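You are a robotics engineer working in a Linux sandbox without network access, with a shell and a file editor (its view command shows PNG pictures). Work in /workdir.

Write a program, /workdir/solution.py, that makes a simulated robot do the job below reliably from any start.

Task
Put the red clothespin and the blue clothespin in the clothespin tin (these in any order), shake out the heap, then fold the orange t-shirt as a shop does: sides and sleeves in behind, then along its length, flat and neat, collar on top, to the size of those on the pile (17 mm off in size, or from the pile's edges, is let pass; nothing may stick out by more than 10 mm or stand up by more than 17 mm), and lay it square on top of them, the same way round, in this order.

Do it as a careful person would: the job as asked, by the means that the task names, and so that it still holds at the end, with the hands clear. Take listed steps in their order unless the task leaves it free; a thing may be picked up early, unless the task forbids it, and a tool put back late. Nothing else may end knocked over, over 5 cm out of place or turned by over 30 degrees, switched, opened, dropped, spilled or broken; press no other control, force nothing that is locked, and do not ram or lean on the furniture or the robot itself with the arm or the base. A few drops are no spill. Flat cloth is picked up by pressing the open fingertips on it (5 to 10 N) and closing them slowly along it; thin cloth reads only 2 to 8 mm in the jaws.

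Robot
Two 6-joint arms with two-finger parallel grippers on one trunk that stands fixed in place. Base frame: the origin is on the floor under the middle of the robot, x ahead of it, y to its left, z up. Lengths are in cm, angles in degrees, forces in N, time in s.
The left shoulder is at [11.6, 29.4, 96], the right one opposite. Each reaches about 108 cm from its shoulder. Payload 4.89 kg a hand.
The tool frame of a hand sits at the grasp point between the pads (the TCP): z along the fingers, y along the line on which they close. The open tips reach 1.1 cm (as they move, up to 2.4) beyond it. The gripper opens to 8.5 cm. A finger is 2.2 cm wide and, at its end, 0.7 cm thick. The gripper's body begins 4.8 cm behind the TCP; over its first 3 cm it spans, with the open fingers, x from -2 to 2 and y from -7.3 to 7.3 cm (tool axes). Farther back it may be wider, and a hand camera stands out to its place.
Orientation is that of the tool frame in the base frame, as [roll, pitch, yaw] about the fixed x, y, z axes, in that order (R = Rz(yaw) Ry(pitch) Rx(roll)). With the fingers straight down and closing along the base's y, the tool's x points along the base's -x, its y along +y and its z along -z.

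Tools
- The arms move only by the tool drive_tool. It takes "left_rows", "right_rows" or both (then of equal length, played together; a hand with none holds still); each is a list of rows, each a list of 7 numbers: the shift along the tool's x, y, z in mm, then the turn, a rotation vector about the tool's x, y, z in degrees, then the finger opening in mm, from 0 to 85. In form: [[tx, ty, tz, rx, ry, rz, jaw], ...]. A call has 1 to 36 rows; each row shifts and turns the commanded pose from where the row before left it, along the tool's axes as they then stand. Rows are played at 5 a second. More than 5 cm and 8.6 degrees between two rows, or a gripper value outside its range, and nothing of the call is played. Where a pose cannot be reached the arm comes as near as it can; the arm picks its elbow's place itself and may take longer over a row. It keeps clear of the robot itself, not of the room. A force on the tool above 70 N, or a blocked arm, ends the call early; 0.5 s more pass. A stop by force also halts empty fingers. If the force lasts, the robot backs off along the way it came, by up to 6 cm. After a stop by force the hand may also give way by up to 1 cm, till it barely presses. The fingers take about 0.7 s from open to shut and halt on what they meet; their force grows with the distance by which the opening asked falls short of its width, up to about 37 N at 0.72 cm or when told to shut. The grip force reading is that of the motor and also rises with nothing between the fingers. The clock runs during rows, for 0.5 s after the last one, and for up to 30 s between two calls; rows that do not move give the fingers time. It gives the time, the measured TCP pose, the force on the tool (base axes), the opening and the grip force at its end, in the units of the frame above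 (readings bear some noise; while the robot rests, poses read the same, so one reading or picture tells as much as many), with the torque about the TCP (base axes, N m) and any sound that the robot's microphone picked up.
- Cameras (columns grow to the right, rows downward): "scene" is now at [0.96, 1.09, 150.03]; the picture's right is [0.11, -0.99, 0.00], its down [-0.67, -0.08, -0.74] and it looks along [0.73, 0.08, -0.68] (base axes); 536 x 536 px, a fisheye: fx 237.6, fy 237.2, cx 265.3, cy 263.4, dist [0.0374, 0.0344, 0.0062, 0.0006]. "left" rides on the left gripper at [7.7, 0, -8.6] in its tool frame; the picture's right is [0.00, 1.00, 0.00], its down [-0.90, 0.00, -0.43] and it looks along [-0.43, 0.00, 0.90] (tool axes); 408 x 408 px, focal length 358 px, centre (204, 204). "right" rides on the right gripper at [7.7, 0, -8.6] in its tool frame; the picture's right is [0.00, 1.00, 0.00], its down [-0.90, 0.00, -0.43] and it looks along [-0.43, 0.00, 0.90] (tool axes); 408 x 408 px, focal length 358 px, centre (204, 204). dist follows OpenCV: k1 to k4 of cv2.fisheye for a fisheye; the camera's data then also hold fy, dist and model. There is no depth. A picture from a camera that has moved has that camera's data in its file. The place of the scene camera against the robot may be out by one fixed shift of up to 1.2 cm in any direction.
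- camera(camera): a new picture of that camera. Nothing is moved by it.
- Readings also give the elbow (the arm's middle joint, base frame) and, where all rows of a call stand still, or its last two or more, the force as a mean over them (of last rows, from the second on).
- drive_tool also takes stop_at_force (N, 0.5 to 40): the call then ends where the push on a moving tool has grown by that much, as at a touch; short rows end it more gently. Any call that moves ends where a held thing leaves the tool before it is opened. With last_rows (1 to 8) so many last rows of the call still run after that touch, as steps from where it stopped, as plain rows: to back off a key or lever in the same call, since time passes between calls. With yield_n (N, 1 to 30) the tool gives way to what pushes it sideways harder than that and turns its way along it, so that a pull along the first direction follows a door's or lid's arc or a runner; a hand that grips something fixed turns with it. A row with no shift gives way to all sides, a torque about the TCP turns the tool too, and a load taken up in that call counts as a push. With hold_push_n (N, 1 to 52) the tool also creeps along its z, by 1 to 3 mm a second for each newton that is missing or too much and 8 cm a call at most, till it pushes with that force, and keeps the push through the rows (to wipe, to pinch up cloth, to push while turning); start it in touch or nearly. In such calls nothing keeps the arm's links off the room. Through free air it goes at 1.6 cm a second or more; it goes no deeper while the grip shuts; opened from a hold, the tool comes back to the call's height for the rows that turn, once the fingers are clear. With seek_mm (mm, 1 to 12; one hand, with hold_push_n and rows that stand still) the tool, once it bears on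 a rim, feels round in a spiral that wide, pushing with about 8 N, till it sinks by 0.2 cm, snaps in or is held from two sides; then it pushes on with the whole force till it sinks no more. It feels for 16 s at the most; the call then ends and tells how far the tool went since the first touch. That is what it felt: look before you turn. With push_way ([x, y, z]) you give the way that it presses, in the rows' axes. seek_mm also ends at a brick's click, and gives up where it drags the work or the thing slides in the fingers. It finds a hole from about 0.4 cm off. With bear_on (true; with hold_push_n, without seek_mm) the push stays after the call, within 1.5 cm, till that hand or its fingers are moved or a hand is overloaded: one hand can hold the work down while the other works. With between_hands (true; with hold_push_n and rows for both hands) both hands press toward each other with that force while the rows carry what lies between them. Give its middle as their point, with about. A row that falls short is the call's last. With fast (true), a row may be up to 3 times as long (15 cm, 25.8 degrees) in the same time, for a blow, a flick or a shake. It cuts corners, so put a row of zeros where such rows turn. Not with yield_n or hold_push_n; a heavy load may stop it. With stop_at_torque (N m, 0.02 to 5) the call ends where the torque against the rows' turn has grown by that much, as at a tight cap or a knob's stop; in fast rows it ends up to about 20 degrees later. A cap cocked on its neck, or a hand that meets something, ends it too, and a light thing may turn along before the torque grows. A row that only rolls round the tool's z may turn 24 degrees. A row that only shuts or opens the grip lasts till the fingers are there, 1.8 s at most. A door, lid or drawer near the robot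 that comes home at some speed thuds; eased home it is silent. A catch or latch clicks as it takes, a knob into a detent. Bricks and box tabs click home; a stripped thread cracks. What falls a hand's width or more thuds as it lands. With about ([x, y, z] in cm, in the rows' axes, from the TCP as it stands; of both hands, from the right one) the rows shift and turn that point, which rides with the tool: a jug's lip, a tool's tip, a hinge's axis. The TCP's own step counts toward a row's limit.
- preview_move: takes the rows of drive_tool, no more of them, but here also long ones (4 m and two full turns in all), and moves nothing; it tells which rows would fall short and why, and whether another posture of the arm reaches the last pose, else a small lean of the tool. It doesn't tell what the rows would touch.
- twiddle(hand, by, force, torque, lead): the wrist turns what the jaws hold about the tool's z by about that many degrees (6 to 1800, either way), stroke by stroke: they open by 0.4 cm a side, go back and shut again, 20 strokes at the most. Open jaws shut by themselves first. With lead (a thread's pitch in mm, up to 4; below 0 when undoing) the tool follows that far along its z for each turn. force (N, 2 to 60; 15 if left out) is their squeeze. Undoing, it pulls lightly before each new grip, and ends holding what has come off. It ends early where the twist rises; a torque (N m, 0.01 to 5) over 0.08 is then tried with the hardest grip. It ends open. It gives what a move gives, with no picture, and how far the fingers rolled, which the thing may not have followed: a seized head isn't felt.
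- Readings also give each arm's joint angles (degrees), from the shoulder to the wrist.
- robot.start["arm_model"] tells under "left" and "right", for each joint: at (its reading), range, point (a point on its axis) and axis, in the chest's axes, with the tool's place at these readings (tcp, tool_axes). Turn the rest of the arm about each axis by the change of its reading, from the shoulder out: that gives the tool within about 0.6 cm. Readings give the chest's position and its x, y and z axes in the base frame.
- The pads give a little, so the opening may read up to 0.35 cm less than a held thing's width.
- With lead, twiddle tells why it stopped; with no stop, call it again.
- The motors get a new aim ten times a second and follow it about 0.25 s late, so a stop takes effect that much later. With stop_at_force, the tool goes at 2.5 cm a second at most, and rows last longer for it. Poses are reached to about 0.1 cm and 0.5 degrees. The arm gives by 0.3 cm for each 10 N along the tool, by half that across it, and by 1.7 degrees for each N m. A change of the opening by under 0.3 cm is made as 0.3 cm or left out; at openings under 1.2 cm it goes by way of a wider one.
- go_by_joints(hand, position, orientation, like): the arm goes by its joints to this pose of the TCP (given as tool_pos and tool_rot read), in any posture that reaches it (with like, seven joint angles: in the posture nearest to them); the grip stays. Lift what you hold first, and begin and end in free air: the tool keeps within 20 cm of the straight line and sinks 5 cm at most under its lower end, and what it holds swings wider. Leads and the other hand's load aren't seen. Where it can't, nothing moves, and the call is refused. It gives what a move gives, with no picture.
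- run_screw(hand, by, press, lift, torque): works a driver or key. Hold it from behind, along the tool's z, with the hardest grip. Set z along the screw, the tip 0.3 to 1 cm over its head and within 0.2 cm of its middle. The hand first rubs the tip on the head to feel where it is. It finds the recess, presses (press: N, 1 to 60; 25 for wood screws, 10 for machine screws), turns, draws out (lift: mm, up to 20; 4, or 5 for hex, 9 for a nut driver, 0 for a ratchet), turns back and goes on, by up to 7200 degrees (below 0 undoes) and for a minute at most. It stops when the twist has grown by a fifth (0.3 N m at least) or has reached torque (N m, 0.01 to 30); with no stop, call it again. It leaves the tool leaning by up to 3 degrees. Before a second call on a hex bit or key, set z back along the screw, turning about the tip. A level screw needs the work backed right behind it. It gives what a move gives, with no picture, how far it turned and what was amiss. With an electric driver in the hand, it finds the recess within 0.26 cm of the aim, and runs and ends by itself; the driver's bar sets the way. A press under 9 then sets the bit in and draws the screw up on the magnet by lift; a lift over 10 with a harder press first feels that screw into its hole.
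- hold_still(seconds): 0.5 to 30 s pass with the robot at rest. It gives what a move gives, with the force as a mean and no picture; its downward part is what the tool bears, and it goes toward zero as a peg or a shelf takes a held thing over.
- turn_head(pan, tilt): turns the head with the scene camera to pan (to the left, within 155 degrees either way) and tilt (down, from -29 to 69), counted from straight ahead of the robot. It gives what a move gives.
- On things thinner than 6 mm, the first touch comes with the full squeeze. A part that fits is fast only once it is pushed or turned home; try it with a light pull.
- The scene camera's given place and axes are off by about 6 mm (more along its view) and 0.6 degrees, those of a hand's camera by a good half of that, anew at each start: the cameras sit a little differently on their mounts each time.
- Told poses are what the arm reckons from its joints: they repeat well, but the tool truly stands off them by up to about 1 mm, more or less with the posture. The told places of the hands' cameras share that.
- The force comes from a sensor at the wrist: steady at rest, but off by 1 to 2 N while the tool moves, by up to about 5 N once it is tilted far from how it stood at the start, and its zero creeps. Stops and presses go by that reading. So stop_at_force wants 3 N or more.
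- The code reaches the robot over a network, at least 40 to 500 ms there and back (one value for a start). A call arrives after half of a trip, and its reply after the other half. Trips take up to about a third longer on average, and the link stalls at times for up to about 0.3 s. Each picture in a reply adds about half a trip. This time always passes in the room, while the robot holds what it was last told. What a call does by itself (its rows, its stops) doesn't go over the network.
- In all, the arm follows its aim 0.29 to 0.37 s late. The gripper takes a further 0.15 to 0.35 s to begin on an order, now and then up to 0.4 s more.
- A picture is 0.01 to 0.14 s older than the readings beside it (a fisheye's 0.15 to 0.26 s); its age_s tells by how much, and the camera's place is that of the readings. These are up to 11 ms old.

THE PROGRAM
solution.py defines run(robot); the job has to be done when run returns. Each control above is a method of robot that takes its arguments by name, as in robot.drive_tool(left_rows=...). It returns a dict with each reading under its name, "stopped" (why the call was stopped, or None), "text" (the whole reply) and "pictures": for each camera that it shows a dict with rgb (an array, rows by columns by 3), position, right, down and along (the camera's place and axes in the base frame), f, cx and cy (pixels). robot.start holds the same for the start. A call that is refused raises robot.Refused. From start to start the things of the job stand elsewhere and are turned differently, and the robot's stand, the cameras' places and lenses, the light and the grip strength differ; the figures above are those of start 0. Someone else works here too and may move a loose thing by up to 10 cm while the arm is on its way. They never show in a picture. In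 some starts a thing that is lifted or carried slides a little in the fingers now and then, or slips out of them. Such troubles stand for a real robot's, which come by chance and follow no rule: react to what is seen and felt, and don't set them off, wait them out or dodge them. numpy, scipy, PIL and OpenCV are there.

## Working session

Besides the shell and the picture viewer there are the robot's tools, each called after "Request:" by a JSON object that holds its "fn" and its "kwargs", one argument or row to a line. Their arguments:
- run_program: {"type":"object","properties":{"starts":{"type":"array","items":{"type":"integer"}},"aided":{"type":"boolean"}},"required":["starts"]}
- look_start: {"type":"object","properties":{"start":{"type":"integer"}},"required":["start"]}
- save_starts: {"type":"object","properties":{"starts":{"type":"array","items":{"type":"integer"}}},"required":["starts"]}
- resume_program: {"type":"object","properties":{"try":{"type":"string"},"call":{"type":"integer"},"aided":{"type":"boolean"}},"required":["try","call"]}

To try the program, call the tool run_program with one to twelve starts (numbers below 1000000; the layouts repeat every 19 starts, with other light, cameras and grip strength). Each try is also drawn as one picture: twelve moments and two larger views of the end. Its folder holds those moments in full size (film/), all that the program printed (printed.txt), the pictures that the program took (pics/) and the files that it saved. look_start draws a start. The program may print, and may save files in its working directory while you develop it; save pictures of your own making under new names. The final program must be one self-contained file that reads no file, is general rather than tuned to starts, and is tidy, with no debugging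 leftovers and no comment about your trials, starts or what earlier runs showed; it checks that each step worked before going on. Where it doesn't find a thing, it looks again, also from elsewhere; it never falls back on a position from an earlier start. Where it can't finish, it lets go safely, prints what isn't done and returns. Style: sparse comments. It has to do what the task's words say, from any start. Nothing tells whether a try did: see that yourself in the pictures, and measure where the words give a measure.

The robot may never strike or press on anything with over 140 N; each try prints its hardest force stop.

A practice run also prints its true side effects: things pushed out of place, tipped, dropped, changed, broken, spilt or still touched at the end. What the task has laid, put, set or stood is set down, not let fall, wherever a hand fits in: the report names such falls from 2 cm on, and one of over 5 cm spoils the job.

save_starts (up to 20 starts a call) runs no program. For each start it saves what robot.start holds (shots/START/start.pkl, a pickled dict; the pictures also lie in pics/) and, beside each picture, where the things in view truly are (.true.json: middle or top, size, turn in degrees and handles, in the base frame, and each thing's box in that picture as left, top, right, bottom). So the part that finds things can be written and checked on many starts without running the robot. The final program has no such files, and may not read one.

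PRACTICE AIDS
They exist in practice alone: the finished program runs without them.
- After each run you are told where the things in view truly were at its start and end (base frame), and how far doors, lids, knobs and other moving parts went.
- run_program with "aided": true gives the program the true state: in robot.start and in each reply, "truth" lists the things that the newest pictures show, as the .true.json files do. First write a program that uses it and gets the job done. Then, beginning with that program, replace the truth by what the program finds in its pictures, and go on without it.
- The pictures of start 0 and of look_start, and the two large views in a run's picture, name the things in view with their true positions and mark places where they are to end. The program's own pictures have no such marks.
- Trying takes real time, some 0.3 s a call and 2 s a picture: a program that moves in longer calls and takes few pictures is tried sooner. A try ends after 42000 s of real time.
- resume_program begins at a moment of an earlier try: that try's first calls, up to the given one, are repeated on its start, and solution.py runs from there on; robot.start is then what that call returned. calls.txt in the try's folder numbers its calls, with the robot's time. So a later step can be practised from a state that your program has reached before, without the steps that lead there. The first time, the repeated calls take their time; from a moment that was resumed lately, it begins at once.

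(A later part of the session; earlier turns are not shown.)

```bash
cd /workdir; cat dev/src/00_core.py dev/src/20_sight.py
```

```text
"""Puts two clothespins in their tin, then shakes out a t-shirt, folds it and lays it on the pile."""
import contextlib
import copy
import itertools

import cv2
import numpy as np
from scipy import ndimage, optimize, spatial, stats
from scipy.spatial.transform import Rotation
import time, pickle  #dbg
T0 = time.time()  #dbg
V = {}  #dbg

HANDS = ("left", "right")
OTHER = {"left": "right", "right": "left"}
SIDE = {"left": 1.0, "right": -1.0}
TABLE_Z = 74.0
TABLE = (58.0, 126.0, -59.0, 59.0)
TIP = 2.4
GIVE = 0.03
UP = np.array([0.0, 0.0, 1.0])


class Trouble(Exception):
    """A step could not be carried out."""


def unit(v):
    v = np.asarray(v, float)
    return v / (np.linalg.norm(v, axis=-1, keepdims=True) + 1e-12)


def heading(v):
    return float(np.degrees(np.arctan2(v[1], v[0])))


def way(angle):
    return np.array([np.cos(np.radians(angle)), np.sin(np.radians(angle))])


def wrap(angle, period=360.0):
    return (angle + period / 2) % period - period / 2


def above(xy, height=0.0):
    return np.array([xy[0], xy[1], TABLE_Z + height])


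def turn(axis, angle):
    return Rotation.from_rotvec(unit(axis) * np.radians(angle)).as_matrix()


def fingers_down(yaw=0.0, lean=0.0, toward=None):
    """Tool axes; at yaw 0 the jaws close along y. The tips lean toward the given heading."""
    x, y = way(yaw if toward is None else toward)
    return turn([y, -x, 0], lean) @ turn(UP, yaw) @ np.diag([-1.0, 1.0, -1.0])


def attitude(rot):
    """Lean (a level rotation vector) and yaw of tool axes, in degrees."""
    lean = unit(np.cross(-UP, rot[:, 2])) * np.arccos(np.clip(-rot[2, 2], -1, 1))
    upright = Rotation.from_rotvec(-lean).as_matrix() @ rot
    return np.array([*np.degrees(lean[:2]), wrap(heading(-upright[:, 0]) + 10) - 10])


def blend(first, second, share):
    """Tool axes in between; the yaw never passes through half a turn, where the wrist ends."""
    x, y, yaw = (1 - share) * attitude(first) + share * attitude(second)
    return Rotation.from_rotvec([x, y, 0], degrees=True).as_matrix() @ fingers_down(yaw)


def angle_between(first, second):
    return np.degrees(np.arccos(np.clip((np.trace(first.T @ second) - 1) / 2, -1, 1)))


class Arm:
    """Kinematics of one arm, from the robot's own model."""

    def __init__(self, model, chest):
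        self.used = [i for i, axis in enumerate(model["axis"]) if np.any(axis)]
        self.zero = np.radians(np.array(model["at"])[self.used])
        self.limits = np.radians(np.array(model["range"])[self.used])
        self.points = np.array(model["point"])[self.used] + chest
        self.axes = unit(np.array(model["axis"])[self.used])
        self.tcp = np.array(model["tcp"]) + chest
        self.tool = Rotation.from_matrix(np.array(model["tool_axes"]).T).as_matrix()
        self.foot, self.yaw = self.points[0, :2], attitude(self.tool)[2]

    def forward(self, q):
        rot, shift, points, axes = np.eye(3), np.zeros(3), [], []
        steps = Rotation.from_rotvec(self.axes * (q - self.zero)[:, None]).as_matrix()
        for point, axis, step in zip(self.points, self.axes, steps):
            points.append(rot @ point + shift)
            axes.append(rot @ axis)
            shift = shift + rot @ (point - step @ point)
            rot = rot @ step
        return rot @ self.tcp + shift, rot @ self.tool, np.array(points), np.array(axes)

    def solve(self, tcp, rot):
        q = self.zero + np.r_[np.zeros(5), 0.7 * self.axes[5, 2] * np.radians(attitude(rot)[2] - self.yaw)]
        for _ in range(40):
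            here, axes_now, points, axes = self.forward(q)
            miss = np.r_[tcp - here, 30 * Rotation.from_matrix(rot @ axes_now.T).as_rotvec()]
            if np.abs(miss).max() < 0.05:
                return q
            jac = np.vstack([np.cross(axes, here - points).T, 30 * axes.T])
            step = np.linalg.solve(jac.T @ jac + np.eye(6), jac.T @ miss)
            q = np.clip(q + step * min(1.0, 0.35 / np.abs(step).max()), *self.limits.T)
        return None

    def balls(self, tip, rot):
        """Spheres (x, y, z, radius) that cover the arm at this pose; None if it is out of reach or meets the table."""
        q = self.solve(tip - TIP * rot[:, 2], rot)
        if q is None or q[2] < np.radians(14):
            return None
        tcp, _, (_, shoulder, elbow, wrist, bend, flange), axes = self.forward(q)
        along = rot[:, 2]
        upper = elbow + axes[1] * ((shoulder - elbow) @ axes[1])
        links = ((shoulder, upper, 6), (upper, elbow, 9), (elbow, wrist, 4.8), (wrist, bend, 6),
                 (bend + 0.3 * (bend - flange), flange, 6), (flange - 4 * along, tcp - 9 * along, 5),
                 (tcp - 9 * along, tcp + rot @ [7.7, 0, -9.5], 3.2), (tcp + rot @ [0, -4, -6], tcp + rot @ [0, 4, -6], 2.5),
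                 (tcp - 5 * along, tcp, 2.5))
        shares = np.linspace(0, 1, 9)[:, None]
        balls = np.vstack([np.c_[start + shares * (end - start), np.full(9, radius)] for start, end, radius in links])
        x, _, z, radius = balls[:-18].T
        return None if np.any((z - radius < TABLE_Z + 0.5) & (x + radius > TABLE[0])) else balls

    def reaches(self, tip, rot):
        return self.balls(tip, rot) is not None


def gap(first, second):
    """Clearance between two sets of spheres."""
    if first is None or second is None:
        return -np.inf
    return (np.linalg.norm(first[:, None, :3] - second[:, :3], axis=-1) - first[:, 3:] - second[:, 3]).min()


class Picture:
    """One camera picture with its geometry."""

    def __init__(self, data, gains=1.0):
        self.rgb = np.ascontiguousarray(np.multiply(data["rgb"], gains), np.float32)
        self.place = np.array(data["position"], float)
        self.axes = np.array([data["right"], data["down"], data["along"]], float).T
        self.focal = np.array([data["f"], data.get("fy", data["f"])], float)
        self.centre = np.array([data["cx"], data["cy"]], float) - 0.5
        self.dist = data["dist"] if data.get("model") == "fisheye" else None
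        self.clear = np.ones(self.rgb.shape[:2], np.uint8)

    def hide_fingers(self, tip, rot, opening):
        end = 0.3 - 1.3 * (opening / 8.5) ** 2.8
        pad = ((1.4, -0.4, end), (1.4, 1.2, end), (1.4, -0.4, -6), (1.7, 2.0, end - 3), (1.9, 2.2, -6))
        knuckle = ((2.2, 1.0, end - 4), (2.2, 3.0, end - 4), (2.2, 5.0, -6.2), (2.2, 1.0, -6.2))
        for side in (1, -1):
            for part in (pad, knuckle):
                corners = np.array([(x * half, side * (opening / 2 + y), z) for x in (1, -1) for half, y, z in part])
                hull = cv2.convexHull(self.project(tip + corners @ rot.T).astype(np.int32))
                cv2.fillConvexPoly(self.clear, hull, 0)

    def project(self, points):
        local = (np.asarray(points, float) - self.place) @ self.axes
        flat, depth = local[..., :2], local[..., 2:]
        if self.dist is None:
            return self.centre + self.focal * flat / np.maximum(depth, 0.5)
        radius = np.linalg.norm(flat, axis=-1, keepdims=True) + 1e-9
        angle = np.arctan2(radius, depth)
        bent = angle * (1 + sum(k * angle ** (2 * i + 2) for i, k in enumerate(self.dist)))
        return self.centre + self.focal * flat * bent / radius

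    def rays(self, pixels):
        flat = (np.asarray(pixels, float) - self.centre) / self.focal
        if self.dist is None:
            return unit(np.concatenate([flat, np.ones_like(flat[..., :1])], -1)) @ self.axes.T
        bent = np.linalg.norm(flat, axis=-1, keepdims=True) + 1e-9
        angle = bent.copy()
        for _ in range(12):
            angle = bent / (1 + sum(k * angle ** (2 * i + 2) for i, k in enumerate(self.dist)))
        return np.concatenate([flat / bent * np.sin(angle), np.cos(angle)], -1) @ self.axes.T

    def on_plane(self, pixels, height=0.0):
        rays = self.rays(pixels)
        return (self.place + rays * (TABLE_Z + height - self.place[2]) / rays[..., 2:])[..., :2]


class Grid:
    """A map of the table seen from above: rows run along -x, columns along -y."""

    def __init__(self, box=TABLE, cell=0.2):
        self.corner, self.cell = np.array([box[1], box[3]], float), cell
        self.shape = (int((box[1] - box[0]) / cell), int((box[3] - box[2]) / cell))
        self.xy = self.place(np.stack(np.indices(self.shape), -1))

    def place(self, cells):
        return self.corner - np.asarray(cells, float) * self.cell

    def cells(self, xy):
        return (self.corner - np.asarray(xy, float)) / self.cell

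    def read(self, layer, xy):
        return ndimage.map_coordinates(layer, np.moveaxis(self.cells(np.atleast_2d(xy)), -1, 0), order=1, mode="nearest")

    def view(self, picture, height=0.0):
        """The picture laid on a level plane, and where it shows that plane."""
        points = np.dstack([self.xy, np.full(self.shape, TABLE_Z + height)])
        u, v = np.moveaxis(picture.project(points).astype(np.float32), -1, 0)
        rgb = cv2.remap(picture.rgb, u, v, cv2.INTER_LINEAR, borderMode=cv2.BORDER_REPLICATE)
        return rgb, cv2.remap(picture.clear, u, v, cv2.INTER_NEAREST) > 0


def blurred(layer, radius):
    return cv2.GaussianBlur(layer, (0, 0), radius)


def tints(rgb):
    """Redness and blueness (log ratios to green), and brightness."""
    logs = np.log(np.asarray(rgb, np.float32) + 4)
    return logs[..., 0] - logs[..., 1], logs[..., 2] - logs[..., 1], np.max(rgb, -1)


def blobs(mask, least=1):
    count, labels, measures, _ = cv2.connectedComponentsWithStats(mask.astype(np.uint8))
    areas = measures[:, cv2.CC_STAT_AREA]
    return [labels == i for i in sorted(range(1, count), key=lambda i: -areas[i]) if areas[i] >= least]


def disc(radius):
    return cv2.getStructuringElement(cv2.MORPH_ELLIPSE, (2 * int(radius) + 1,) * 2)


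def morph(mask, operation, radius):
    return cv2.morphologyEx(mask.astype(np.uint8), operation, disc(radius)) > 0


class Rig:
    """Moves the hands by fingertip poses in the base frame, and takes pictures."""

    def __init__(self, robot):
        self.robot, self.now = robot, robot.start
        chest = np.array(self.now["chest position"], float)
        model = self.now.get("arm_model") or DEV_MODEL  #dbg
        self.arms = {h: Arm(model[h], chest) for h in HANDS}  #dbg
        #rel self.arms = {h: Arm(self.now["arm_model"][h], chest) for h in HANDS}
        self.jaw = {h: min(85.0, 10 * self.width(h)) for h in HANDS}
        self.mount = {h: np.zeros(6) for h in HANDS}
        self.gains = dict.fromkeys((*HANDS, "scene"), 1.0)
        self.shots, self.truth = 0, {}  #dbg
        for h in HANDS:  #dbg
            if self.now[h + "_finger_force"] > 8: self.jaw[h] = 0.0  #dbg

    def pose(self, hand):
        rot = Rotation.from_euler("xyz", self.now[hand + "_tool_rot"], degrees=True).as_matrix()
        return np.array(self.now[hand + "_tool_pos"], float) + TIP * rot[:, 2], rot

    def tip(self, hand):
        return self.pose(hand)[0]

    def width(self, hand):
        return float(self.now[hand + "_grip_width"])

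    def force(self, hand):
        return np.array(self.now[hand + "_contact_force"], float)

    def holds(self, hand):
        return self.jaw[hand] < 4 and self.width(hand) > 0.05

    def give(self, hand):
        """How far the commanded pose lies beyond a hand that presses on the table."""
        push = self.force(hand)[2]
        pressing = push > 2 and self.tip(hand)[2] < TABLE_Z + 8
        return -UP * min(push * GIVE, 0.45) * pressing

    def play(self, tracks, **options):
        """Plays one (tip, axes, jaw) per row and hand; tells why it stopped, if it did."""
        for first in range(0, len(next(iter(tracks.values()))), 36):
            rows = {}
            for hand, track in tracks.items():
                tip, rot = self.pose(hand)
                tip = tip + self.give(hand)
                rows[hand + "_rows"] = []
                for new_tip, new_rot, jaw in track[first:first + 36]:
                    shift = rot.T @ (new_tip - tip - TIP * (new_rot[:, 2] - rot[:, 2]))
                    twist = Rotation.from_matrix(rot.T @ new_rot).as_rotvec(degrees=True)
                    rows[hand + "_rows"].append([float(v) for v in (*10 * shift, *twist, np.clip(jaw, 0, 85))])
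                    tip, rot, self.jaw[hand] = new_tip, new_rot, jaw
            self.now = self.robot.drive_tool(**rows, **options)
            for hand in tracks: self.say("  drive%d %s" % (len(rows[hand + "_rows"]), options or ""), hand)  #dbg
            if self.now["stopped"]: print("  stopped:", self.now["stopped"])  #dbg
            extra = [l for l in self.now["text"].split("\n") if l and not l.startswith(("t:", "left_", "right_", "left joints", "right joints", "chest", "head", "truth", "stopped"))]  #dbg
            if extra: print("  text:", extra)  #dbg
            if self.now["stopped"] or "out of reach" in self.now["text"]:
                return self.now["stopped"] or "out of reach"
        return None

    def tracks(self, routes, step=4.5, swing=8.3, start=None):
        """Rows through the waypoints (tip, axes, jaw) of each hand; None keeps a value."""
        last = {h: (*(start[h] if start else self.pose(h)), self.jaw[h]) for h in routes}
        tracks = {h: [] for h in routes}
        for k in range(max(len(route) for route in routes.values())):
            goal, count = {}, 1
            for hand, route in routes.items():
                given = [*(route[k] if k < len(route) else ()), None, None, None]
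                goal[hand] = [old if new is None else np.array(new, float) for old, new in zip(last[hand], given)]
                change = attitude(goal[hand][1]) - attitude(last[hand][1])
                length = np.linalg.norm(goal[hand][0] - last[hand][0]) + TIP * np.radians(np.linalg.norm(change[:2]))
                count = max(count, int(np.ceil(max(length / step, np.linalg.norm(change) / swing))))
            while True:
                shares = np.linspace(0, 1, count + 1)
                rots = {h: [blend(last[h][1], goal[h][1], u) for u in shares] for h in routes}
                if all(angle_between(a, b) <= swing for h in routes for a, b in zip(rots[h], rots[h][1:])):
                    break
                count += 1
            for hand in routes:
                tip, (new_tip, _, jaw) = last[hand][0], goal[hand]
                tracks[hand] += [(tip + u * (new_tip - tip), rot, float(jaw)) for u, rot in zip(shares[1:], rots[hand][1:])]
            last = goal
        return tracks

    def clear(self, routes, start=None, margin=3.0):
        """Whether the arms can follow the routes and keep off each other. Arms not in start don't count."""
        poses = dict(start or {h: self.pose(h) for h in HANDS})
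        balls = {h: self.arms[h].balls(*pose) for h, pose in poses.items()}
        if len(balls) == 2 and not start:
            margin = min(margin, max(gap(*balls.values()), 0.5) - 0.5)
        tracks = self.tracks(routes, 7, 18, poses)
        for row in reversed(list(zip(*tracks.values()))):
            balls.update({h: self.arms[h].balls(tip, rot) for h, (tip, rot, _) in zip(tracks, row)})
            if any(balls[h] is None for h in tracks):
                return False
            if len(balls) == 2 and all(b is not None for b in balls.values()) and gap(*balls.values()) < margin:
                return False
        return True

    def rest(self, hand):
        return above((56, 44 * SIDE[hand]), 30), fingers_down(attitude(self.pose(hand)[1])[2])

    def lifted(self, hand, tip, rot):
        """A waypoint over a pose at the table, drawn in if the arm is at full stretch."""
        inward = unit(self.arms[hand].foot - tip[:2])
        places = [above(tip[:2] + back * inward, 8) for back in (0, 1, 2, 4, 7)]
        return next((place for place in places if self.arms[hand].reaches(place + [0.5, 0, 1], rot)), places[-1]), rot

    def way_to(self, goals):
        """Routes through free air to the hands' goals; a hand without one makes way if need be."""
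        rise = {h: [self.lifted(h, *self.pose(h))] for h in HANDS if self.tip(h)[2] < TABLE_Z + 6.5}
        rest = {h: self.rest(h) for h in HANDS}
        plans = [{h: [goals[h]] for h in goals}, {h: [goals.get(h, rest[h])] for h in HANDS}]
        plans.append({h: [(tip + np.r_[9 * unit(self.arms[h].foot - tip[:2]), 0], *more), goals[h]]
                      for h, (tip, *more) in goals.items()})
        for first in HANDS:
            plans.append({h: [goals.get(h, rest[h])] if h == first else [(), goals.get(h, ())] for h in HANDS})
            plans.append({h: [rest[h]] * (1 if h == first else 2) + [goals.get(h, ())] for h in HANDS})
        for margin in (7.0, 2.5):
            for plan in plans:
                routes = {h: rise.get(h, [()] * bool(rise)) + plan.get(h, []) for h in HANDS if h in plan or h in rise}
                if self.clear(routes, margin=margin):
                    return routes
        raise Trouble("no clear way for the arms")

    def travel(self, goals):
        """Brings the hands to their goals; arms that got in each other's way draw apart and set out again."""
        stopped = self.move(self.way_to(goals))
        if stopped and "other arm" in self.now["text"]:
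            self.move({h: [(self.tip(h) + np.r_[7 * unit(self.arms[h].foot - self.tip(h)[:2] + (0, 80 * SIDE[h])), 2],)]
                       for h in HANDS}, step=2)
            stopped = self.move(self.way_to(goals), step=3)
        if stopped:
            raise Trouble(stopped)

    def move(self, routes, step=4.5, swing=8.3, **options):
        return self.play(self.tracks(routes, step, swing), **options)

    def go(self, hand, tip=None, rot=None, jaw=None, **options):
        return self.move({hand: [(tip, rot, jaw)]}, **options)

    def set_jaws(self, hands, openings, **options):
        rows = [[0.0] * 6 + [float(jaw)] for jaw in openings]
        self.now = self.robot.drive_tool(**{h + "_rows": rows for h in hands}, **options)
        self.jaw.update({h: float(openings[-1]) for h in hands})
        for hand in hands: self.say("  jaws %s %s" % (list(openings), options or ""), hand)  #dbg
        if self.now["stopped"]: print("  stopped:", self.now["stopped"])  #dbg

    def look(self, camera):
        reply = self.robot.camera(camera=camera)
        picture = Picture(reply["pictures"][camera], self.gains[camera])
        self.keep(camera, reply)  #dbg
        if camera in HANDS:
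            picture = remounted(picture, self.mount[camera])
            picture.hide_fingers(*self.pose(camera), self.width(camera))
        return picture

    def keep(self, camera, reply):  #dbg
        things = reply.get("truth") or []  #dbg
        things = things.get("things") if isinstance(things, dict) else things  #dbg
        fresh = {t["name"]: t for t in things}  #dbg
        self.truth.update(fresh)  #dbg
        if "mesh" in fresh: self.shots += 1; return  #dbg
        with open("shot_%03d_%s.pkl" % (self.shots, camera), "wb") as f:  #dbg
            pickle.dump({"camera": camera, "data": reply["pictures"][camera], "truth": fresh, "mount": dict(self.mount), "gains": dict(self.gains), "now": {k: v for k, v in self.now.items() if k not in ("pictures", "arm_model")}}, f)  #dbg
        t = fresh.get("orange t-shirt")  #dbg
        print("  shot", self.shots, camera, t and (t["own_corners"], t["neck"], t["lies_open"], t["top_z"]))  #dbg
        self.shots += 1  #dbg

    def say(self, tag, hand):  #dbg
        print("[%.1f|%.0f]" % (self.now["t"], time.time() - T0), tag, hand, self.tip(hand).round(2).tolist(), self.now[hand + "_tool_rot"], "F", self.now[hand + "_contact_force"], "w", self.width(hand), self.now[hand + "_finger_force"], flush=True)  #dbg


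def remounted(picture, error):
    """The picture with its camera shifted and turned, in the camera's own axes."""
    moved = copy.copy(picture)
    moved.place = picture.place + picture.axes @ error[:3]
    moved.axes = picture.axes @ Rotation.from_rotvec(error[3:]).as_matrix()
    return moved


# Half the shirt's outline: along it from the hem, and across from its middle.
HEM, ARMPIT, CUFF_LOW, CUFF, SHOULDER, COLLAR_BASE, COLLAR = np.array(
    [(0, 16), (24.8, 16), (22.5, 19.2), (30.4, 25.7), (38.4, 14.7), (42, 7.2), (43.4, 6)])
HALF = np.array([(0, 0), HEM, ARMPIT, CUFF_LOW, CUFF, SHOULDER, COLLAR_BASE, COLLAR, (42.3, 3.5), (41.9, 0)])
PRINT = np.array([26.7, 0.0])
PILE_HEIGHT = 4.5


def square_to(v):
    """The direction a quarter turn to the left."""
    return np.stack([-v[..., 1], v[..., 0]], -1)


def placed(points, pose):
    along = way(pose[2])
    return pose[:2] + np.asarray(points, float) @ np.array([along, square_to(along)])


def local(points, pose):
    along = way(pose[2])
    return (np.asarray(points, float) - pose[:2]) @ np.array([along, square_to(along)]).T


def resampled(loop, spacing, smooth=1):
    """Evenly spaced points of a closed line, with their outward normals."""
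    loop = loop if cv2.contourArea(loop.astype(np.float32), True) > 0 else loop[::-1]
    loop = np.vstack([loop, loop[:1]])
    run = np.r_[0, np.cumsum(np.linalg.norm(np.diff(loop, axis=0), axis=1))]
    marks = np.arange(spacing / 2, run[-1], spacing)
    points = np.stack([np.interp(marks, run, values) for values in loop.T], -1)
    return points, square_to(unit(np.roll(points, smooth, 0) - np.roll(points, -smooth, 0)))


def outline_of(mask, grid):
    loop = max(cv2.findContours(mask.astype(np.uint8), cv2.RETR_EXTERNAL, cv2.CHAIN_APPROX_NONE)[0], key=len)
    edge, normal = resampled(ndimage.gaussian_filter1d(grid.place(loop[:, 0, ::-1]), 1, axis=0, mode="wrap"), 0.4, 2)
    return edge + 0.5 * grid.cell * normal, normal


PATTERN = np.vstack([HALF, HALF[-2:0:-1] * [1, -1]])
PATTERN_AREA = cv2.contourArea(PATTERN.astype(np.float32))
SEAM, SEAM_NORMAL = resampled(PATTERN, 0.8)


def orange(rgb):
    red, blue, _ = tints(rgb)
    return (red > 0.3) & (red - blue > 0.7) & (blue < -0.1 - 0.3 * red)


class Sight:
    """The shirt's outline on a level plane: what every picture that shows a place takes for cloth."""

    grid = Grid((52, *TABLE[1:]))

    def __init__(self, pictures, height=0.3):
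        grid = self.grid
        cloth, plain, shown = np.ones(grid.shape, bool), np.zeros(grid.shape, bool), np.zeros(grid.shape, bool)
        self.rgb = np.zeros((*grid.shape, 3), np.float32)  #dbg
        for picture in pictures:
            rgb, seen = grid.view(picture, height)
            self.rgb[seen] = np.where(shown[seen, None], (self.rgb[seen] + rgb[seen]) / 2, rgb[seen])  #dbg
            rgb = blurred(rgb, 0.7)
            dyed = orange(rgb) & seen
            parts = blobs(morph(dyed, cv2.MORPH_OPEN, 2), 25 / grid.cell ** 2)
            near = morph(morph(sum(parts, np.zeros(grid.shape)), cv2.MORPH_CLOSE, 22), cv2.MORPH_DILATE, 2)
            inside = morph(near, cv2.MORPH_ERODE, 3)
            cloth &= ~seen | (near & dyed) | (inside & (tints(rgb)[0] > -0.03))
            plain |= dyed
            shown |= seen
        found = blobs(morph(cloth & shown, cv2.MORPH_OPEN, 1), 60 / grid.cell ** 2)
        if not found:
            raise Trouble("the t-shirt is not in view")
        self.mask = ndimage.binary_fill_holes(found[0])
        self.points = grid.xy[self.mask]
        self.middle, self.area = self.points.mean(0), len(self.points) * grid.cell ** 2
        self.depth = grid.cell * (ndimage.distance_transform_edt(self.mask) - ndimage.distance_transform_edt(~self.mask))
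        self.ink = grid.xy[morph((self.depth > 0.7) & cloth & ~plain, cv2.MORPH_OPEN, 1)]
        self.whole = not (morph(self.mask, cv2.MORPH_DILATE, 2) & ~shown).any()
        self.edge, self.normal = outline_of(self.mask, grid)
        self.tree = spatial.cKDTree(np.c_[self.edge, 2 * self.normal])

    def misfit(self, pose):
        """For each point of the pattern's outline, how far the nearest edge of like direction is, and which."""
        return self.tree.query(np.c_[placed(SEAM, pose), 2 * placed(SEAM_NORMAL, pose * [0, 0, 1])])

    def refined(self, pose):
        for reach in (3, 2, 2, 1.5, 1.2, 1, 1, 1):
            distance, nearest = self.misfit(pose)
            points, normal = placed(SEAM, pose), self.normal[nearest]
            weight = np.exp(-0.5 * (distance / reach) ** 2)[:, None]
            rows = weight * np.c_[normal, np.radians((square_to(points - pose[:2]) * normal).sum(1))]
            misses = weight[:, 0] * ((self.edge[nearest] - points) * normal).sum(1)
            pose = pose + np.linalg.solve(rows.T @ rows + 0.02 * np.eye(3), rows.T @ misses)
        return pose

    def beyond(self, pose):
        """The area of cloth that lies outside the pattern."""
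        corners = np.round(self.grid.cells(placed(PATTERN, pose))[:, ::-1]).astype(np.int32)
        rest = cv2.polylines(cv2.fillPoly(self.mask.astype(np.uint8), [corners], 0), [corners], True, 0, 10)
        return rest.sum() * self.grid.cell ** 2

    def fits(self):
        """Poses (hem's middle, heading to the collar) at which the pattern follows the edge, best first."""
        guesses = []
        for angle in range(0, 360, 6):
            spin = np.array([0, 0, angle])
            i, j = np.nonzero(self.normal[::2] @ placed(SEAM_NORMAL, spin).T > 0.96)
            shifts = self.edge[::2][i] - placed(SEAM, spin)[j] - self.middle
            votes = ndimage.gaussian_filter(np.histogram2d(*shifts.T, 100, [(-50, 50)] * 2)[0], 1)
            peaks = np.argwhere((votes == ndimage.maximum_filter(votes, 7)) & (votes > 0.8 * votes.max()))
            guesses += [(votes[tuple(peak)], np.r_[self.middle + peak - 49.5, angle]) for peak in peaks]
        scored = []
        for _, pose in sorted(guesses, key=lambda guess: -guess[0])[:30]:
            pose = self.refined(pose)
            if all(np.abs(placed(PATTERN, pose) - placed(PATTERN, other)).max() > 3 for _, other in scored):
                scored.append((0.8 * np.exp(-self.misfit(pose)[0] ** 2).sum() - 0.1 * self.beyond(pose), pose))
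        return sorted(scored, key=lambda fit: -fit[0])


def extent(edge, angle):
    """The rectangle round an outline: its pose (middle of the near end, heading), length and width."""
    points = local(edge, np.array([0, 0, angle]))
    low, high = points.min(0), points.max(0)
    return np.r_[placed((low[0], (low[1] + high[1]) / 2), np.array([0, 0, angle])), angle], *(high - low)


def side_line(edge, pose, side, start, end):
    """Slope and offset of the straight line along one side of an outline, in the pose's axes."""
    along, across = local(edge, pose).T
    chosen = (along > start) & (along < end) & (side * across > 3)
    if chosen.sum() < 8:
        raise Trouble("the cloth has no straight side")
    return stats.siegelslopes(across[chosen], along[chosen])[:2]


def squared(edge, angle):
    """The rectangle round a folded shirt that runs with its two sides."""
    pose, length, _ = extent(edge, angle)
    slope = np.mean([side_line(edge, pose, side, 0.12 * length, 0.8 * length)[0] for side in (1, -1)])
    return extent(edge, angle + np.degrees(np.arctan(slope)))


def hump(pictures, sight, levels):
    """How far the cloth's highest part stands over the rest, by the level at which two pictures of its grain agree."""
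    grid, scores = Grid(np.repeat(sight.middle, 2) + (-14, 14, -14, 14), 0.14), []
    for level in levels:
        greys = [np.log(grid.view(picture, level)[0].sum(-1) + 10) for picture in pictures]
        grains = [blurred(grey, 0.8) - blurred(grey, 3) for grey in greys]
        scores.append(blurred(np.prod([grain / np.sqrt(blurred(grain ** 2, 3) + 1e-5) for grain in grains], 0), 7))
    plain = morph(orange(blurred(grid.view(pictures[0], levels.mean())[0], 1)), cv2.MORPH_ERODE, 7)
    usable = plain & (sight.grid.read(sight.depth, grid.xy) > 1.8) & (np.max(scores, 0) > 0.4)
    heights = levels[np.argmax(scores, 0)][usable]
    print("HUMP", len(heights), len(heights) and (np.percentile(heights, [5, 50, 90, 98, 100]) - 5).round(1))  #dbg
    return np.ptp(np.percentile(heights, (15, 98))) if len(heights) > 1000 else 0.0


def find_pile(picture):
    """The top shirt of the pile: its pose (middle of the fold, heading to the collar), length and width, or None."""
    grid = Grid()
    rgb, seen = grid.view(picture, PILE_HEIGHT - 1.1)
    red, blue, _ = tints(blurred(rgb, 0.7))
    found = blobs(morph((blue - red > 0.42) & (blue > 0.05) & seen, cv2.MORPH_CLOSE, 2), 150 / grid.cell ** 2)
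    if not found:
        return None
    edge = outline_of(ndimage.binary_fill_holes(found[0]), grid)[0]
    _, sides, angle = cv2.minAreaRect(edge.astype(np.float32))
    ends = [squared(edge, wrap(angle + 90 * (sides[0] < sides[1]) + half)) for half in (0, 180)]

    def notch(end):
        along, across = local(edge, end[0]).T
        return end[1] - along[np.abs(across) < 1.5].max()

    return max(ends, key=notch)
```

```bash
cd /workdir; cat dev/src/30_hands.py; cat dev/src/70_run.py dev/devmain.py dev/build.py
```

```text
MAX_YAW = 150.0
PINCH_FORCE = 5.5
STRETCH = 2.0
LEAN_STEPS = sorted((10.0 * np.array(step) for step in itertools.product(range(-9, 10), repeat=2)), key=np.linalg.norm)


def both(value):
    return dict.fromkeys(HANDS, value)


def heel(rot):
    """From the lowest edge of the fingertips to their middle."""
    return 1.1 * rot[:, 0] * np.clip(rot[2, 0] / 0.15, -1, 1)


def underside(rot, opening):
    """How far the lowest edge of the open fingertips lies under their middle."""
    return 1.1 * abs(rot[2, 0]) + abs(rot[2, 1]) * (opening / 20 + 0.7)


def yaw_of(rot):
    return attitude(rot)[2]


def lean_of(rot):
    """The way in which the tips lean, as long as the lean in degrees."""
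    return unit(rot[:2, 2]) * np.degrees(np.arccos(np.clip(-rot[2, 2], -1, 1)))


class Hands(Rig):
    """What the hands can do with cloth."""

    def leaning(self, hand, tip, yaw, least=0):
        """A waypoint at this yaw that leans outward just enough to reach the place."""
        arm = self.arms[hand]
        for lean in range(least, 76, 5):
            rot = fingers_down(np.clip(yaw, -MAX_YAW + 15, MAX_YAW - 15), lean, heading(tip[:2] - arm.foot))
            if arm.reaches(tip + [1.5, 0, 1], rot):
                break
        return tip, rot

    def survey(self, middle=(78, 10), height=46, level=0.3):
        """The shirt as both hand cameras see it, from either side."""
        x = min(middle[0], 70 + 0.7 * (46 - height))
        y = np.clip(middle[1], -10, 22)
        self.travel({h: (*self.leaning(h, above((x, y + SIDE[h] * max(0.45 * height, 15)), height), -90 * SIDE[h]), 85)
                     for h in HANDS})
        sight = Sight([self.look(h) for h in HANDS], level)
        show(self, sight)  #dbg
        return sight

    def pinch_poses(self, hand, xy, closing, yaw=0.0, care=0.6):
        """Poses with both fingertips level on the place, each with its cost.

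        The best is upright, near the given yaw, and closes along the given heading; `care` weighs that last wish.
        """
        arm, choices = self.arms[hand], []
        out = xy - arm.foot
        for off in range(-180, 180, 15):
            turned = wrap(closing - 90 + off + 10) - 10
            for lean in range(-48, 49, 8):
                reach = 94 + 0.45 * lean * (way(turned) @ unit(out))
                if abs(turned) <= (MAX_YAW if care < 1 else 182) and np.linalg.norm(out) < reach:
                    cost = 0.7 * abs(lean) + care * abs(wrap(off, 180)) + 0.3 * max(abs(turned - yaw) - 45, 0)
                    choices.append((cost, turned, lean))
        for cost, turned, lean in sorted(choices):
            rot = fingers_down(turned, lean)
            tip = above(xy) + heel(rot)
            balls = arm.balls(tip, rot)
            if balls is not None and arm.reaches(tip + 7 * UP, rot):
                yield cost, (tip, rot), balls

    def pinch_plans(self, grips):
        """Poses for the grips at which the arms keep off each other, best first."""
        choices = [list(itertools.islice(self.pinch_poses(h, *grip), 60 if len(grips) > 1 else 1))
                   for h, grip in grips.items()]
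        for chosen in sorted(itertools.product(*choices), key=lambda pair: sum(c[0] for c in pair)):
            if len(chosen) == 1 or gap(chosen[0][2], chosen[1][2]) > 4:
                yield {h: c[1] for h, c in zip(grips, chosen)}

    def plan_pinch(self, grips):
        return next(self.pinch_plans(grips), None)

    def leans(self, hand, tip, yaw, wanted):
        """Poses at a place that the arm reaches, the nearest to the wanted lean of the tips first."""
        arm = self.arms[hand]
        for off in LEAN_STEPS:
            lean = np.linalg.norm(wanted + off)
            rot = fingers_down(yaw, lean, heading(wanted + off)) if lean < 67 else None
            if rot is not None and np.linalg.norm(tip[:2] - 26 * rot[:2, 2] - arm.foot) < 95:
                balls = arm.balls(tip, rot)
                if balls is not None and arm.reaches(tip + [0.4, 0, 1], rot):
                    yield off @ off, (tip, rot), balls

    def plan_pair(self, wishes):
        """Poses of both hands as near to their wishes (place, yaw, lean) as the arms allow, or None."""
        for count in (2, 25):
            choices = [list(itertools.islice(self.leans(h, *wishes[h]), count)) for h in HANDS]
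            for left, right in sorted(itertools.product(*choices), key=lambda pair: pair[0][0] + pair[1][0]):
                if gap(left[2], right[2]) > 4.5:
                    return {"left": left[1], "right": right[1]}
        return None

    def plan_route(self, poses, wishes):
        """Clear routes from the poses through a row of wishes for each hand, or None."""
        routes = {h: [] for h in HANDS}
        for pair in zip(wishes["left"], wishes["right"]):
            found = self.plan_pair(dict(zip(HANDS, pair)))
            if found is None:
                return None
            for hand in HANDS:
                routes[hand].append(found[hand])
        return routes if self.clear(routes, poses, 2.5) else None

    def pressed(self, hand, force):
        """Where to command a hand that touches the table so that it presses with this force."""
        return self.tip(hand) + self.give(hand) + UP * np.clip((self.force(hand)[2] - force) * GIVE, -0.35, 0.6)

    def stroke(self, places, openings, still=both((0, 0)), thickness=0):
        """Runs the jaws through the openings, one a row; the finger that lies toward `still` stays in place.

        The slight sway keeps the rows from waiting for the fingers.
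        """
        tracks = {}
        for hand, tip in places.items():
            rot = self.pose(hand)[1]
            follow = np.r_[rot[:2, 1] * np.clip(2 * rot[:2, 1] @ still[hand], -1, 1), -abs(rot[2, 1])] / 20
            before = np.maximum([self.jaw[hand], *openings], thickness)
            tracks[hand] = [(tip + 0.04 * (-1) ** i * rot[:, 0] + (before[0] - before[i]) * follow, rot, jaw)
                            for i, jaw in enumerate(openings)]
        self.play(tracks)

    def hover(self, poses, opening):
        """Brings the hands over their places; a hand that has none, and holds nothing, makes way."""
        goals = {h: (*self.lifted(h, *pose), opening) for h, pose in poses.items()}
        if not any(self.holds(h) for h in HANDS):
            self.travel({h: goals.get(h, self.rest(h)) for h in HANDS})
        elif self.move({h: [goal] for h, goal in goals.items()}):
            raise Trouble("the arms are in each other's way")

    def close_on_cloth(self, hands, opening, lift=False, **how):
        openings = [*np.arange(opening, 12, -5.5), 0, 0, 0]
        self.stroke({h: self.pressed(h, PINCH_FORCE) for h in hands}, openings, **how)
        if lift:
            self.move({h: [(self.tip(h) + z * UP,) for z in (0.5, 1.8, 4.5)] for h in hands})

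    def pinch(self, poses, opening, deeper, least=0.05, **how):
        """Presses the open fingertips on the cloth and closes them along it; after a miss, again deeper in."""
        self.hover(poses, opening)
        for heights in ((4.2,), (3, 3, 3), (3, 3, 3)):
            self.move({h: [(tip + z * UP, rot, opening) for z in (*heights, 1.5, 0.4, 0)]
                       for h, (tip, rot) in poses.items()})
            if V.get("peek"): [self.look(h) for h in poses]  #dbg
            self.close_on_cloth(poses, opening, **how)
            if V.get("peek"): [self.look(h) for h in poses]  #dbg
            poses = {h: (tip + np.r_[deeper[h], 0], rot) for h, (tip, rot) in poses.items() if self.width(h) <= least}
            if not poses:
                return
            print("MISSED", list(poses))  #dbg
            opening += 4
        if not all(self.holds(h) for h in poses):
            raise Trouble("the cloth is not in the fingers")

    def let_go(self, hands):
        self.stroke({h: self.tip(h) for h in hands}, (26, 26))

    def brush_off(self, outward):
        """Lets go just over the table and leaves along it, which brushes out what the fingers had gathered."""
        routes = {}
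        for hand in HANDS:
            tip, rot = self.pose(hand)
            last = self.leaning(hand, above(tip[:2] + 6 * outward, 4), yaw_of(rot))[1]
            level = max(underside(rot, 26), underside(last, 26)) + 0.3
            routes[hand] = [(above(tip[:2] + run * outward, level), rot, 26) for run in (0.1, 0.2, 0.3, 0.5)]
            routes[hand] += [(above(tip[:2] + run * outward, level + rise), last) for run, rise in ((5.5, 0), (6, 3))]
        self.move(routes, step=1.6)

    def rub(self, poses, opening, shifts):
        """Presses the open fingertips on the cloth and slides them, and the cloth under them."""
        self.hover(poses, opening)
        self.move({h: [(tip + z * UP, rot) for z in (4.2, 1.5, 0.4, 0)] for h, (tip, rot) in poses.items()})
        starts = {h: self.pressed(h, PINCH_FORCE - 1 if shifts[h].any() else PINCH_FORCE + 2) for h in poses}
        ends = {h: starts[h] + np.r_[shifts[h], 0] for h in poses}
        self.move({h: [(starts[h],), (ends[h],), (ends[h] + 2.4 * UP,)] for h in poses}, step=1.2)

    def carry(self, routes, **options):
        """Moves what the hands hold, and makes sure that they still do."""
        stopped = self.move(routes, **options)
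        if not all(self.holds(h) for h in routes):
            raise Trouble("the cloth slipped from the fingers")
        if stopped and "stop_at_force" not in options:
            raise Trouble(stopped)

    def pull_taut(self):
        """Draws the hands apart until the cloth is straight between them; gives their distance."""
        line = self.tip("left") - self.tip("right")
        room = (56 - np.linalg.norm(line)) / 2
        self.carry({h: [(self.tip(h) + SIDE[h] * room * unit(line),)] for h in HANDS}, step=0.5, stop_at_force=3)
        return np.linalg.norm(self.tip("left") - self.tip("right")) - STRETCH

    def shake(self, places):
        swings = [np.array([-3.0, 0, -2.0]) * k for k in (0, 2, 2, 0, 0, 2, 2, 0, 0)]
        self.play({h: [(tip + swing, self.pose(h)[1], 0) for swing in swings] for h, tip in places.items()}, fast=True)
        if not all(self.holds(h) for h in places):
            raise Trouble("the cloth slipped from the fingers")


def show(rig, sight, pose=None, marks=(), text=""):  #dbg
    im = np.clip(sight.rgb, 0, 255).astype(np.uint8); px = lambda xy: np.round(sight.grid.cells(np.asarray(xy)[..., :2])[..., ::-1]).astype(np.int32)  #dbg
    if pose is not None:  #dbg
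        for p, d in zip(px(placed(SEAM, pose)), sight.misfit(pose)[0]): cv2.circle(im, tuple(map(int, p)), 1, (0, 255, 0) if d < 1 else (255, 0, 255), -1)  #dbg
    for xy, closing, *_ in marks: cv2.polylines(im, [px([xy + 1.4 * way(closing), xy - 1.4 * way(closing)])], 0, (0, 255, 255), 2)  #dbg
    cv2.putText(im, "%.0fs A%.0f %s" % (rig.now["t"], sight.area, text), (130, 75), 0, 0.55, (255, 255, 0), 1)  #dbg
    cv2.imwrite("top_%03d.png" % rig.shots, im[55:, 20:420, ::-1] if sight.middle[1] > -8 else im[55:, 190:, ::-1]); print("SIGHT", rig.shots, round(sight.area), sight.whole, text, flush=True)  #dbg


PATIENCE = 1200.0


def time_left(hands, spare=0):
    if time.time() - T0 > V.get("retry_wall", 1e9): return False  #dbg
    return hands.now["t"] < PATIENCE - spare


def fold_and_stack(hands):
    """Shakes the t-shirt out, folds it and lays it on the pile; begins anew where a step goes wrong."""
    home, size = see_pile(hands)
    for attempts_left in range(7, -1, -1):
        try:
            angle = fold_sides(hands, *shake_out(hands), size[1])
            return stack(hands, *fold_length(hands, angle, *(size - SAG)), home, size)
        except (Trouble, hands.robot.Refused) as trouble:
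            if not attempts_left or not time_left(hands):
                raise
            print("Beginning the t-shirt anew:", trouble)
        lay_down(hands)
        slide_pile(hands, see_pile(hands, home[:2])[0], home, 2.0)


def run(robot):
    hands = Hands(robot)
    undone = ["putting the clothespins in the tin", "folding the t-shirt onto the pile"]
    try:
        calibrate(hands)
        for step in (stow_pins, fold_and_stack):
            step(hands)
            undone.pop(0)
    except (Trouble, robot.Refused) as trouble:
        print(f"Not done: {' and '.join(undone)} ({trouble})")
    with contextlib.suppress(Trouble, robot.Refused):
        lay_down(hands)
        hands.travel({h: (*hands.rest(h), 85) for h in HANDS})

import sys, traceback
STARTS=[[51.56, 47.58, 108.7], [48.02, 35.55, 104.77], [46.96, 37.92, 108.81], [49.77, 42.37, 105.94], [44.55, 42.95, 105.82], [50.48, 53.3, 101.81], [60.03, 42.79, 105.07], [62.37, 47.93, 101.67], [62.48, 46.49, 103.58], [46.52, 39.58, 101.62], [54.48, 51.62, 110.63], [52.68, 53.24, 102.97], [57.72, 45.57, 107.72], [50.66, 42.48, 109.15], [60.19, 44.39, 104.46], [60.28, 47.09, 107.26], [51.66, 47.24, 103.86], [49.25, 50.39, 108.47], [44.63, 44.69, 105.59]]
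def run(robot):
    real=sys.stdout; sys.stdout=open('log.txt','w',buffering=1)
    k=int(np.argmin(np.linalg.norm(np.array(STARTS)-robot.start['left_tool_pos'],axis=1)))
    try:
        experiment(robot,k)
    except BaseException as e:
        traceback.print_exc(file=sys.stdout); print('EXC',repr(e)[:150],file=real)
    finally:
        sys.stdout.flush(); sys.stdout=real
import sys,glob,pickle,re
# usage: build.py out main.py [rel]
out=sys.argv[1]; files=sorted(glob.glob('/workdir/dev/src/[0-8]*.py'))+[a for a in sys.argv[2:] if a.endswith('.py')]
rel='rel' in sys.argv
s=''.join(open(f).read() for f in files)
if rel:
    s=''.join(l.replace('#rel ','') for l in s.splitlines(True) if not l.rstrip().endswith('#dbg'))
    s=re.sub(r'\n{4,}','\n\n\n',s); s=re.sub(r'\n\n\n(    )',r'\n\n\1',s)
else:
    s+='\nDEV_MODEL='+repr(pickle.load(open('/workdir/shots/0/start.pkl','rb'))['arm_model'])+'\n'
open(out,'w').write(s.rstrip()+'\n'); compile(s,out,'exec')
```

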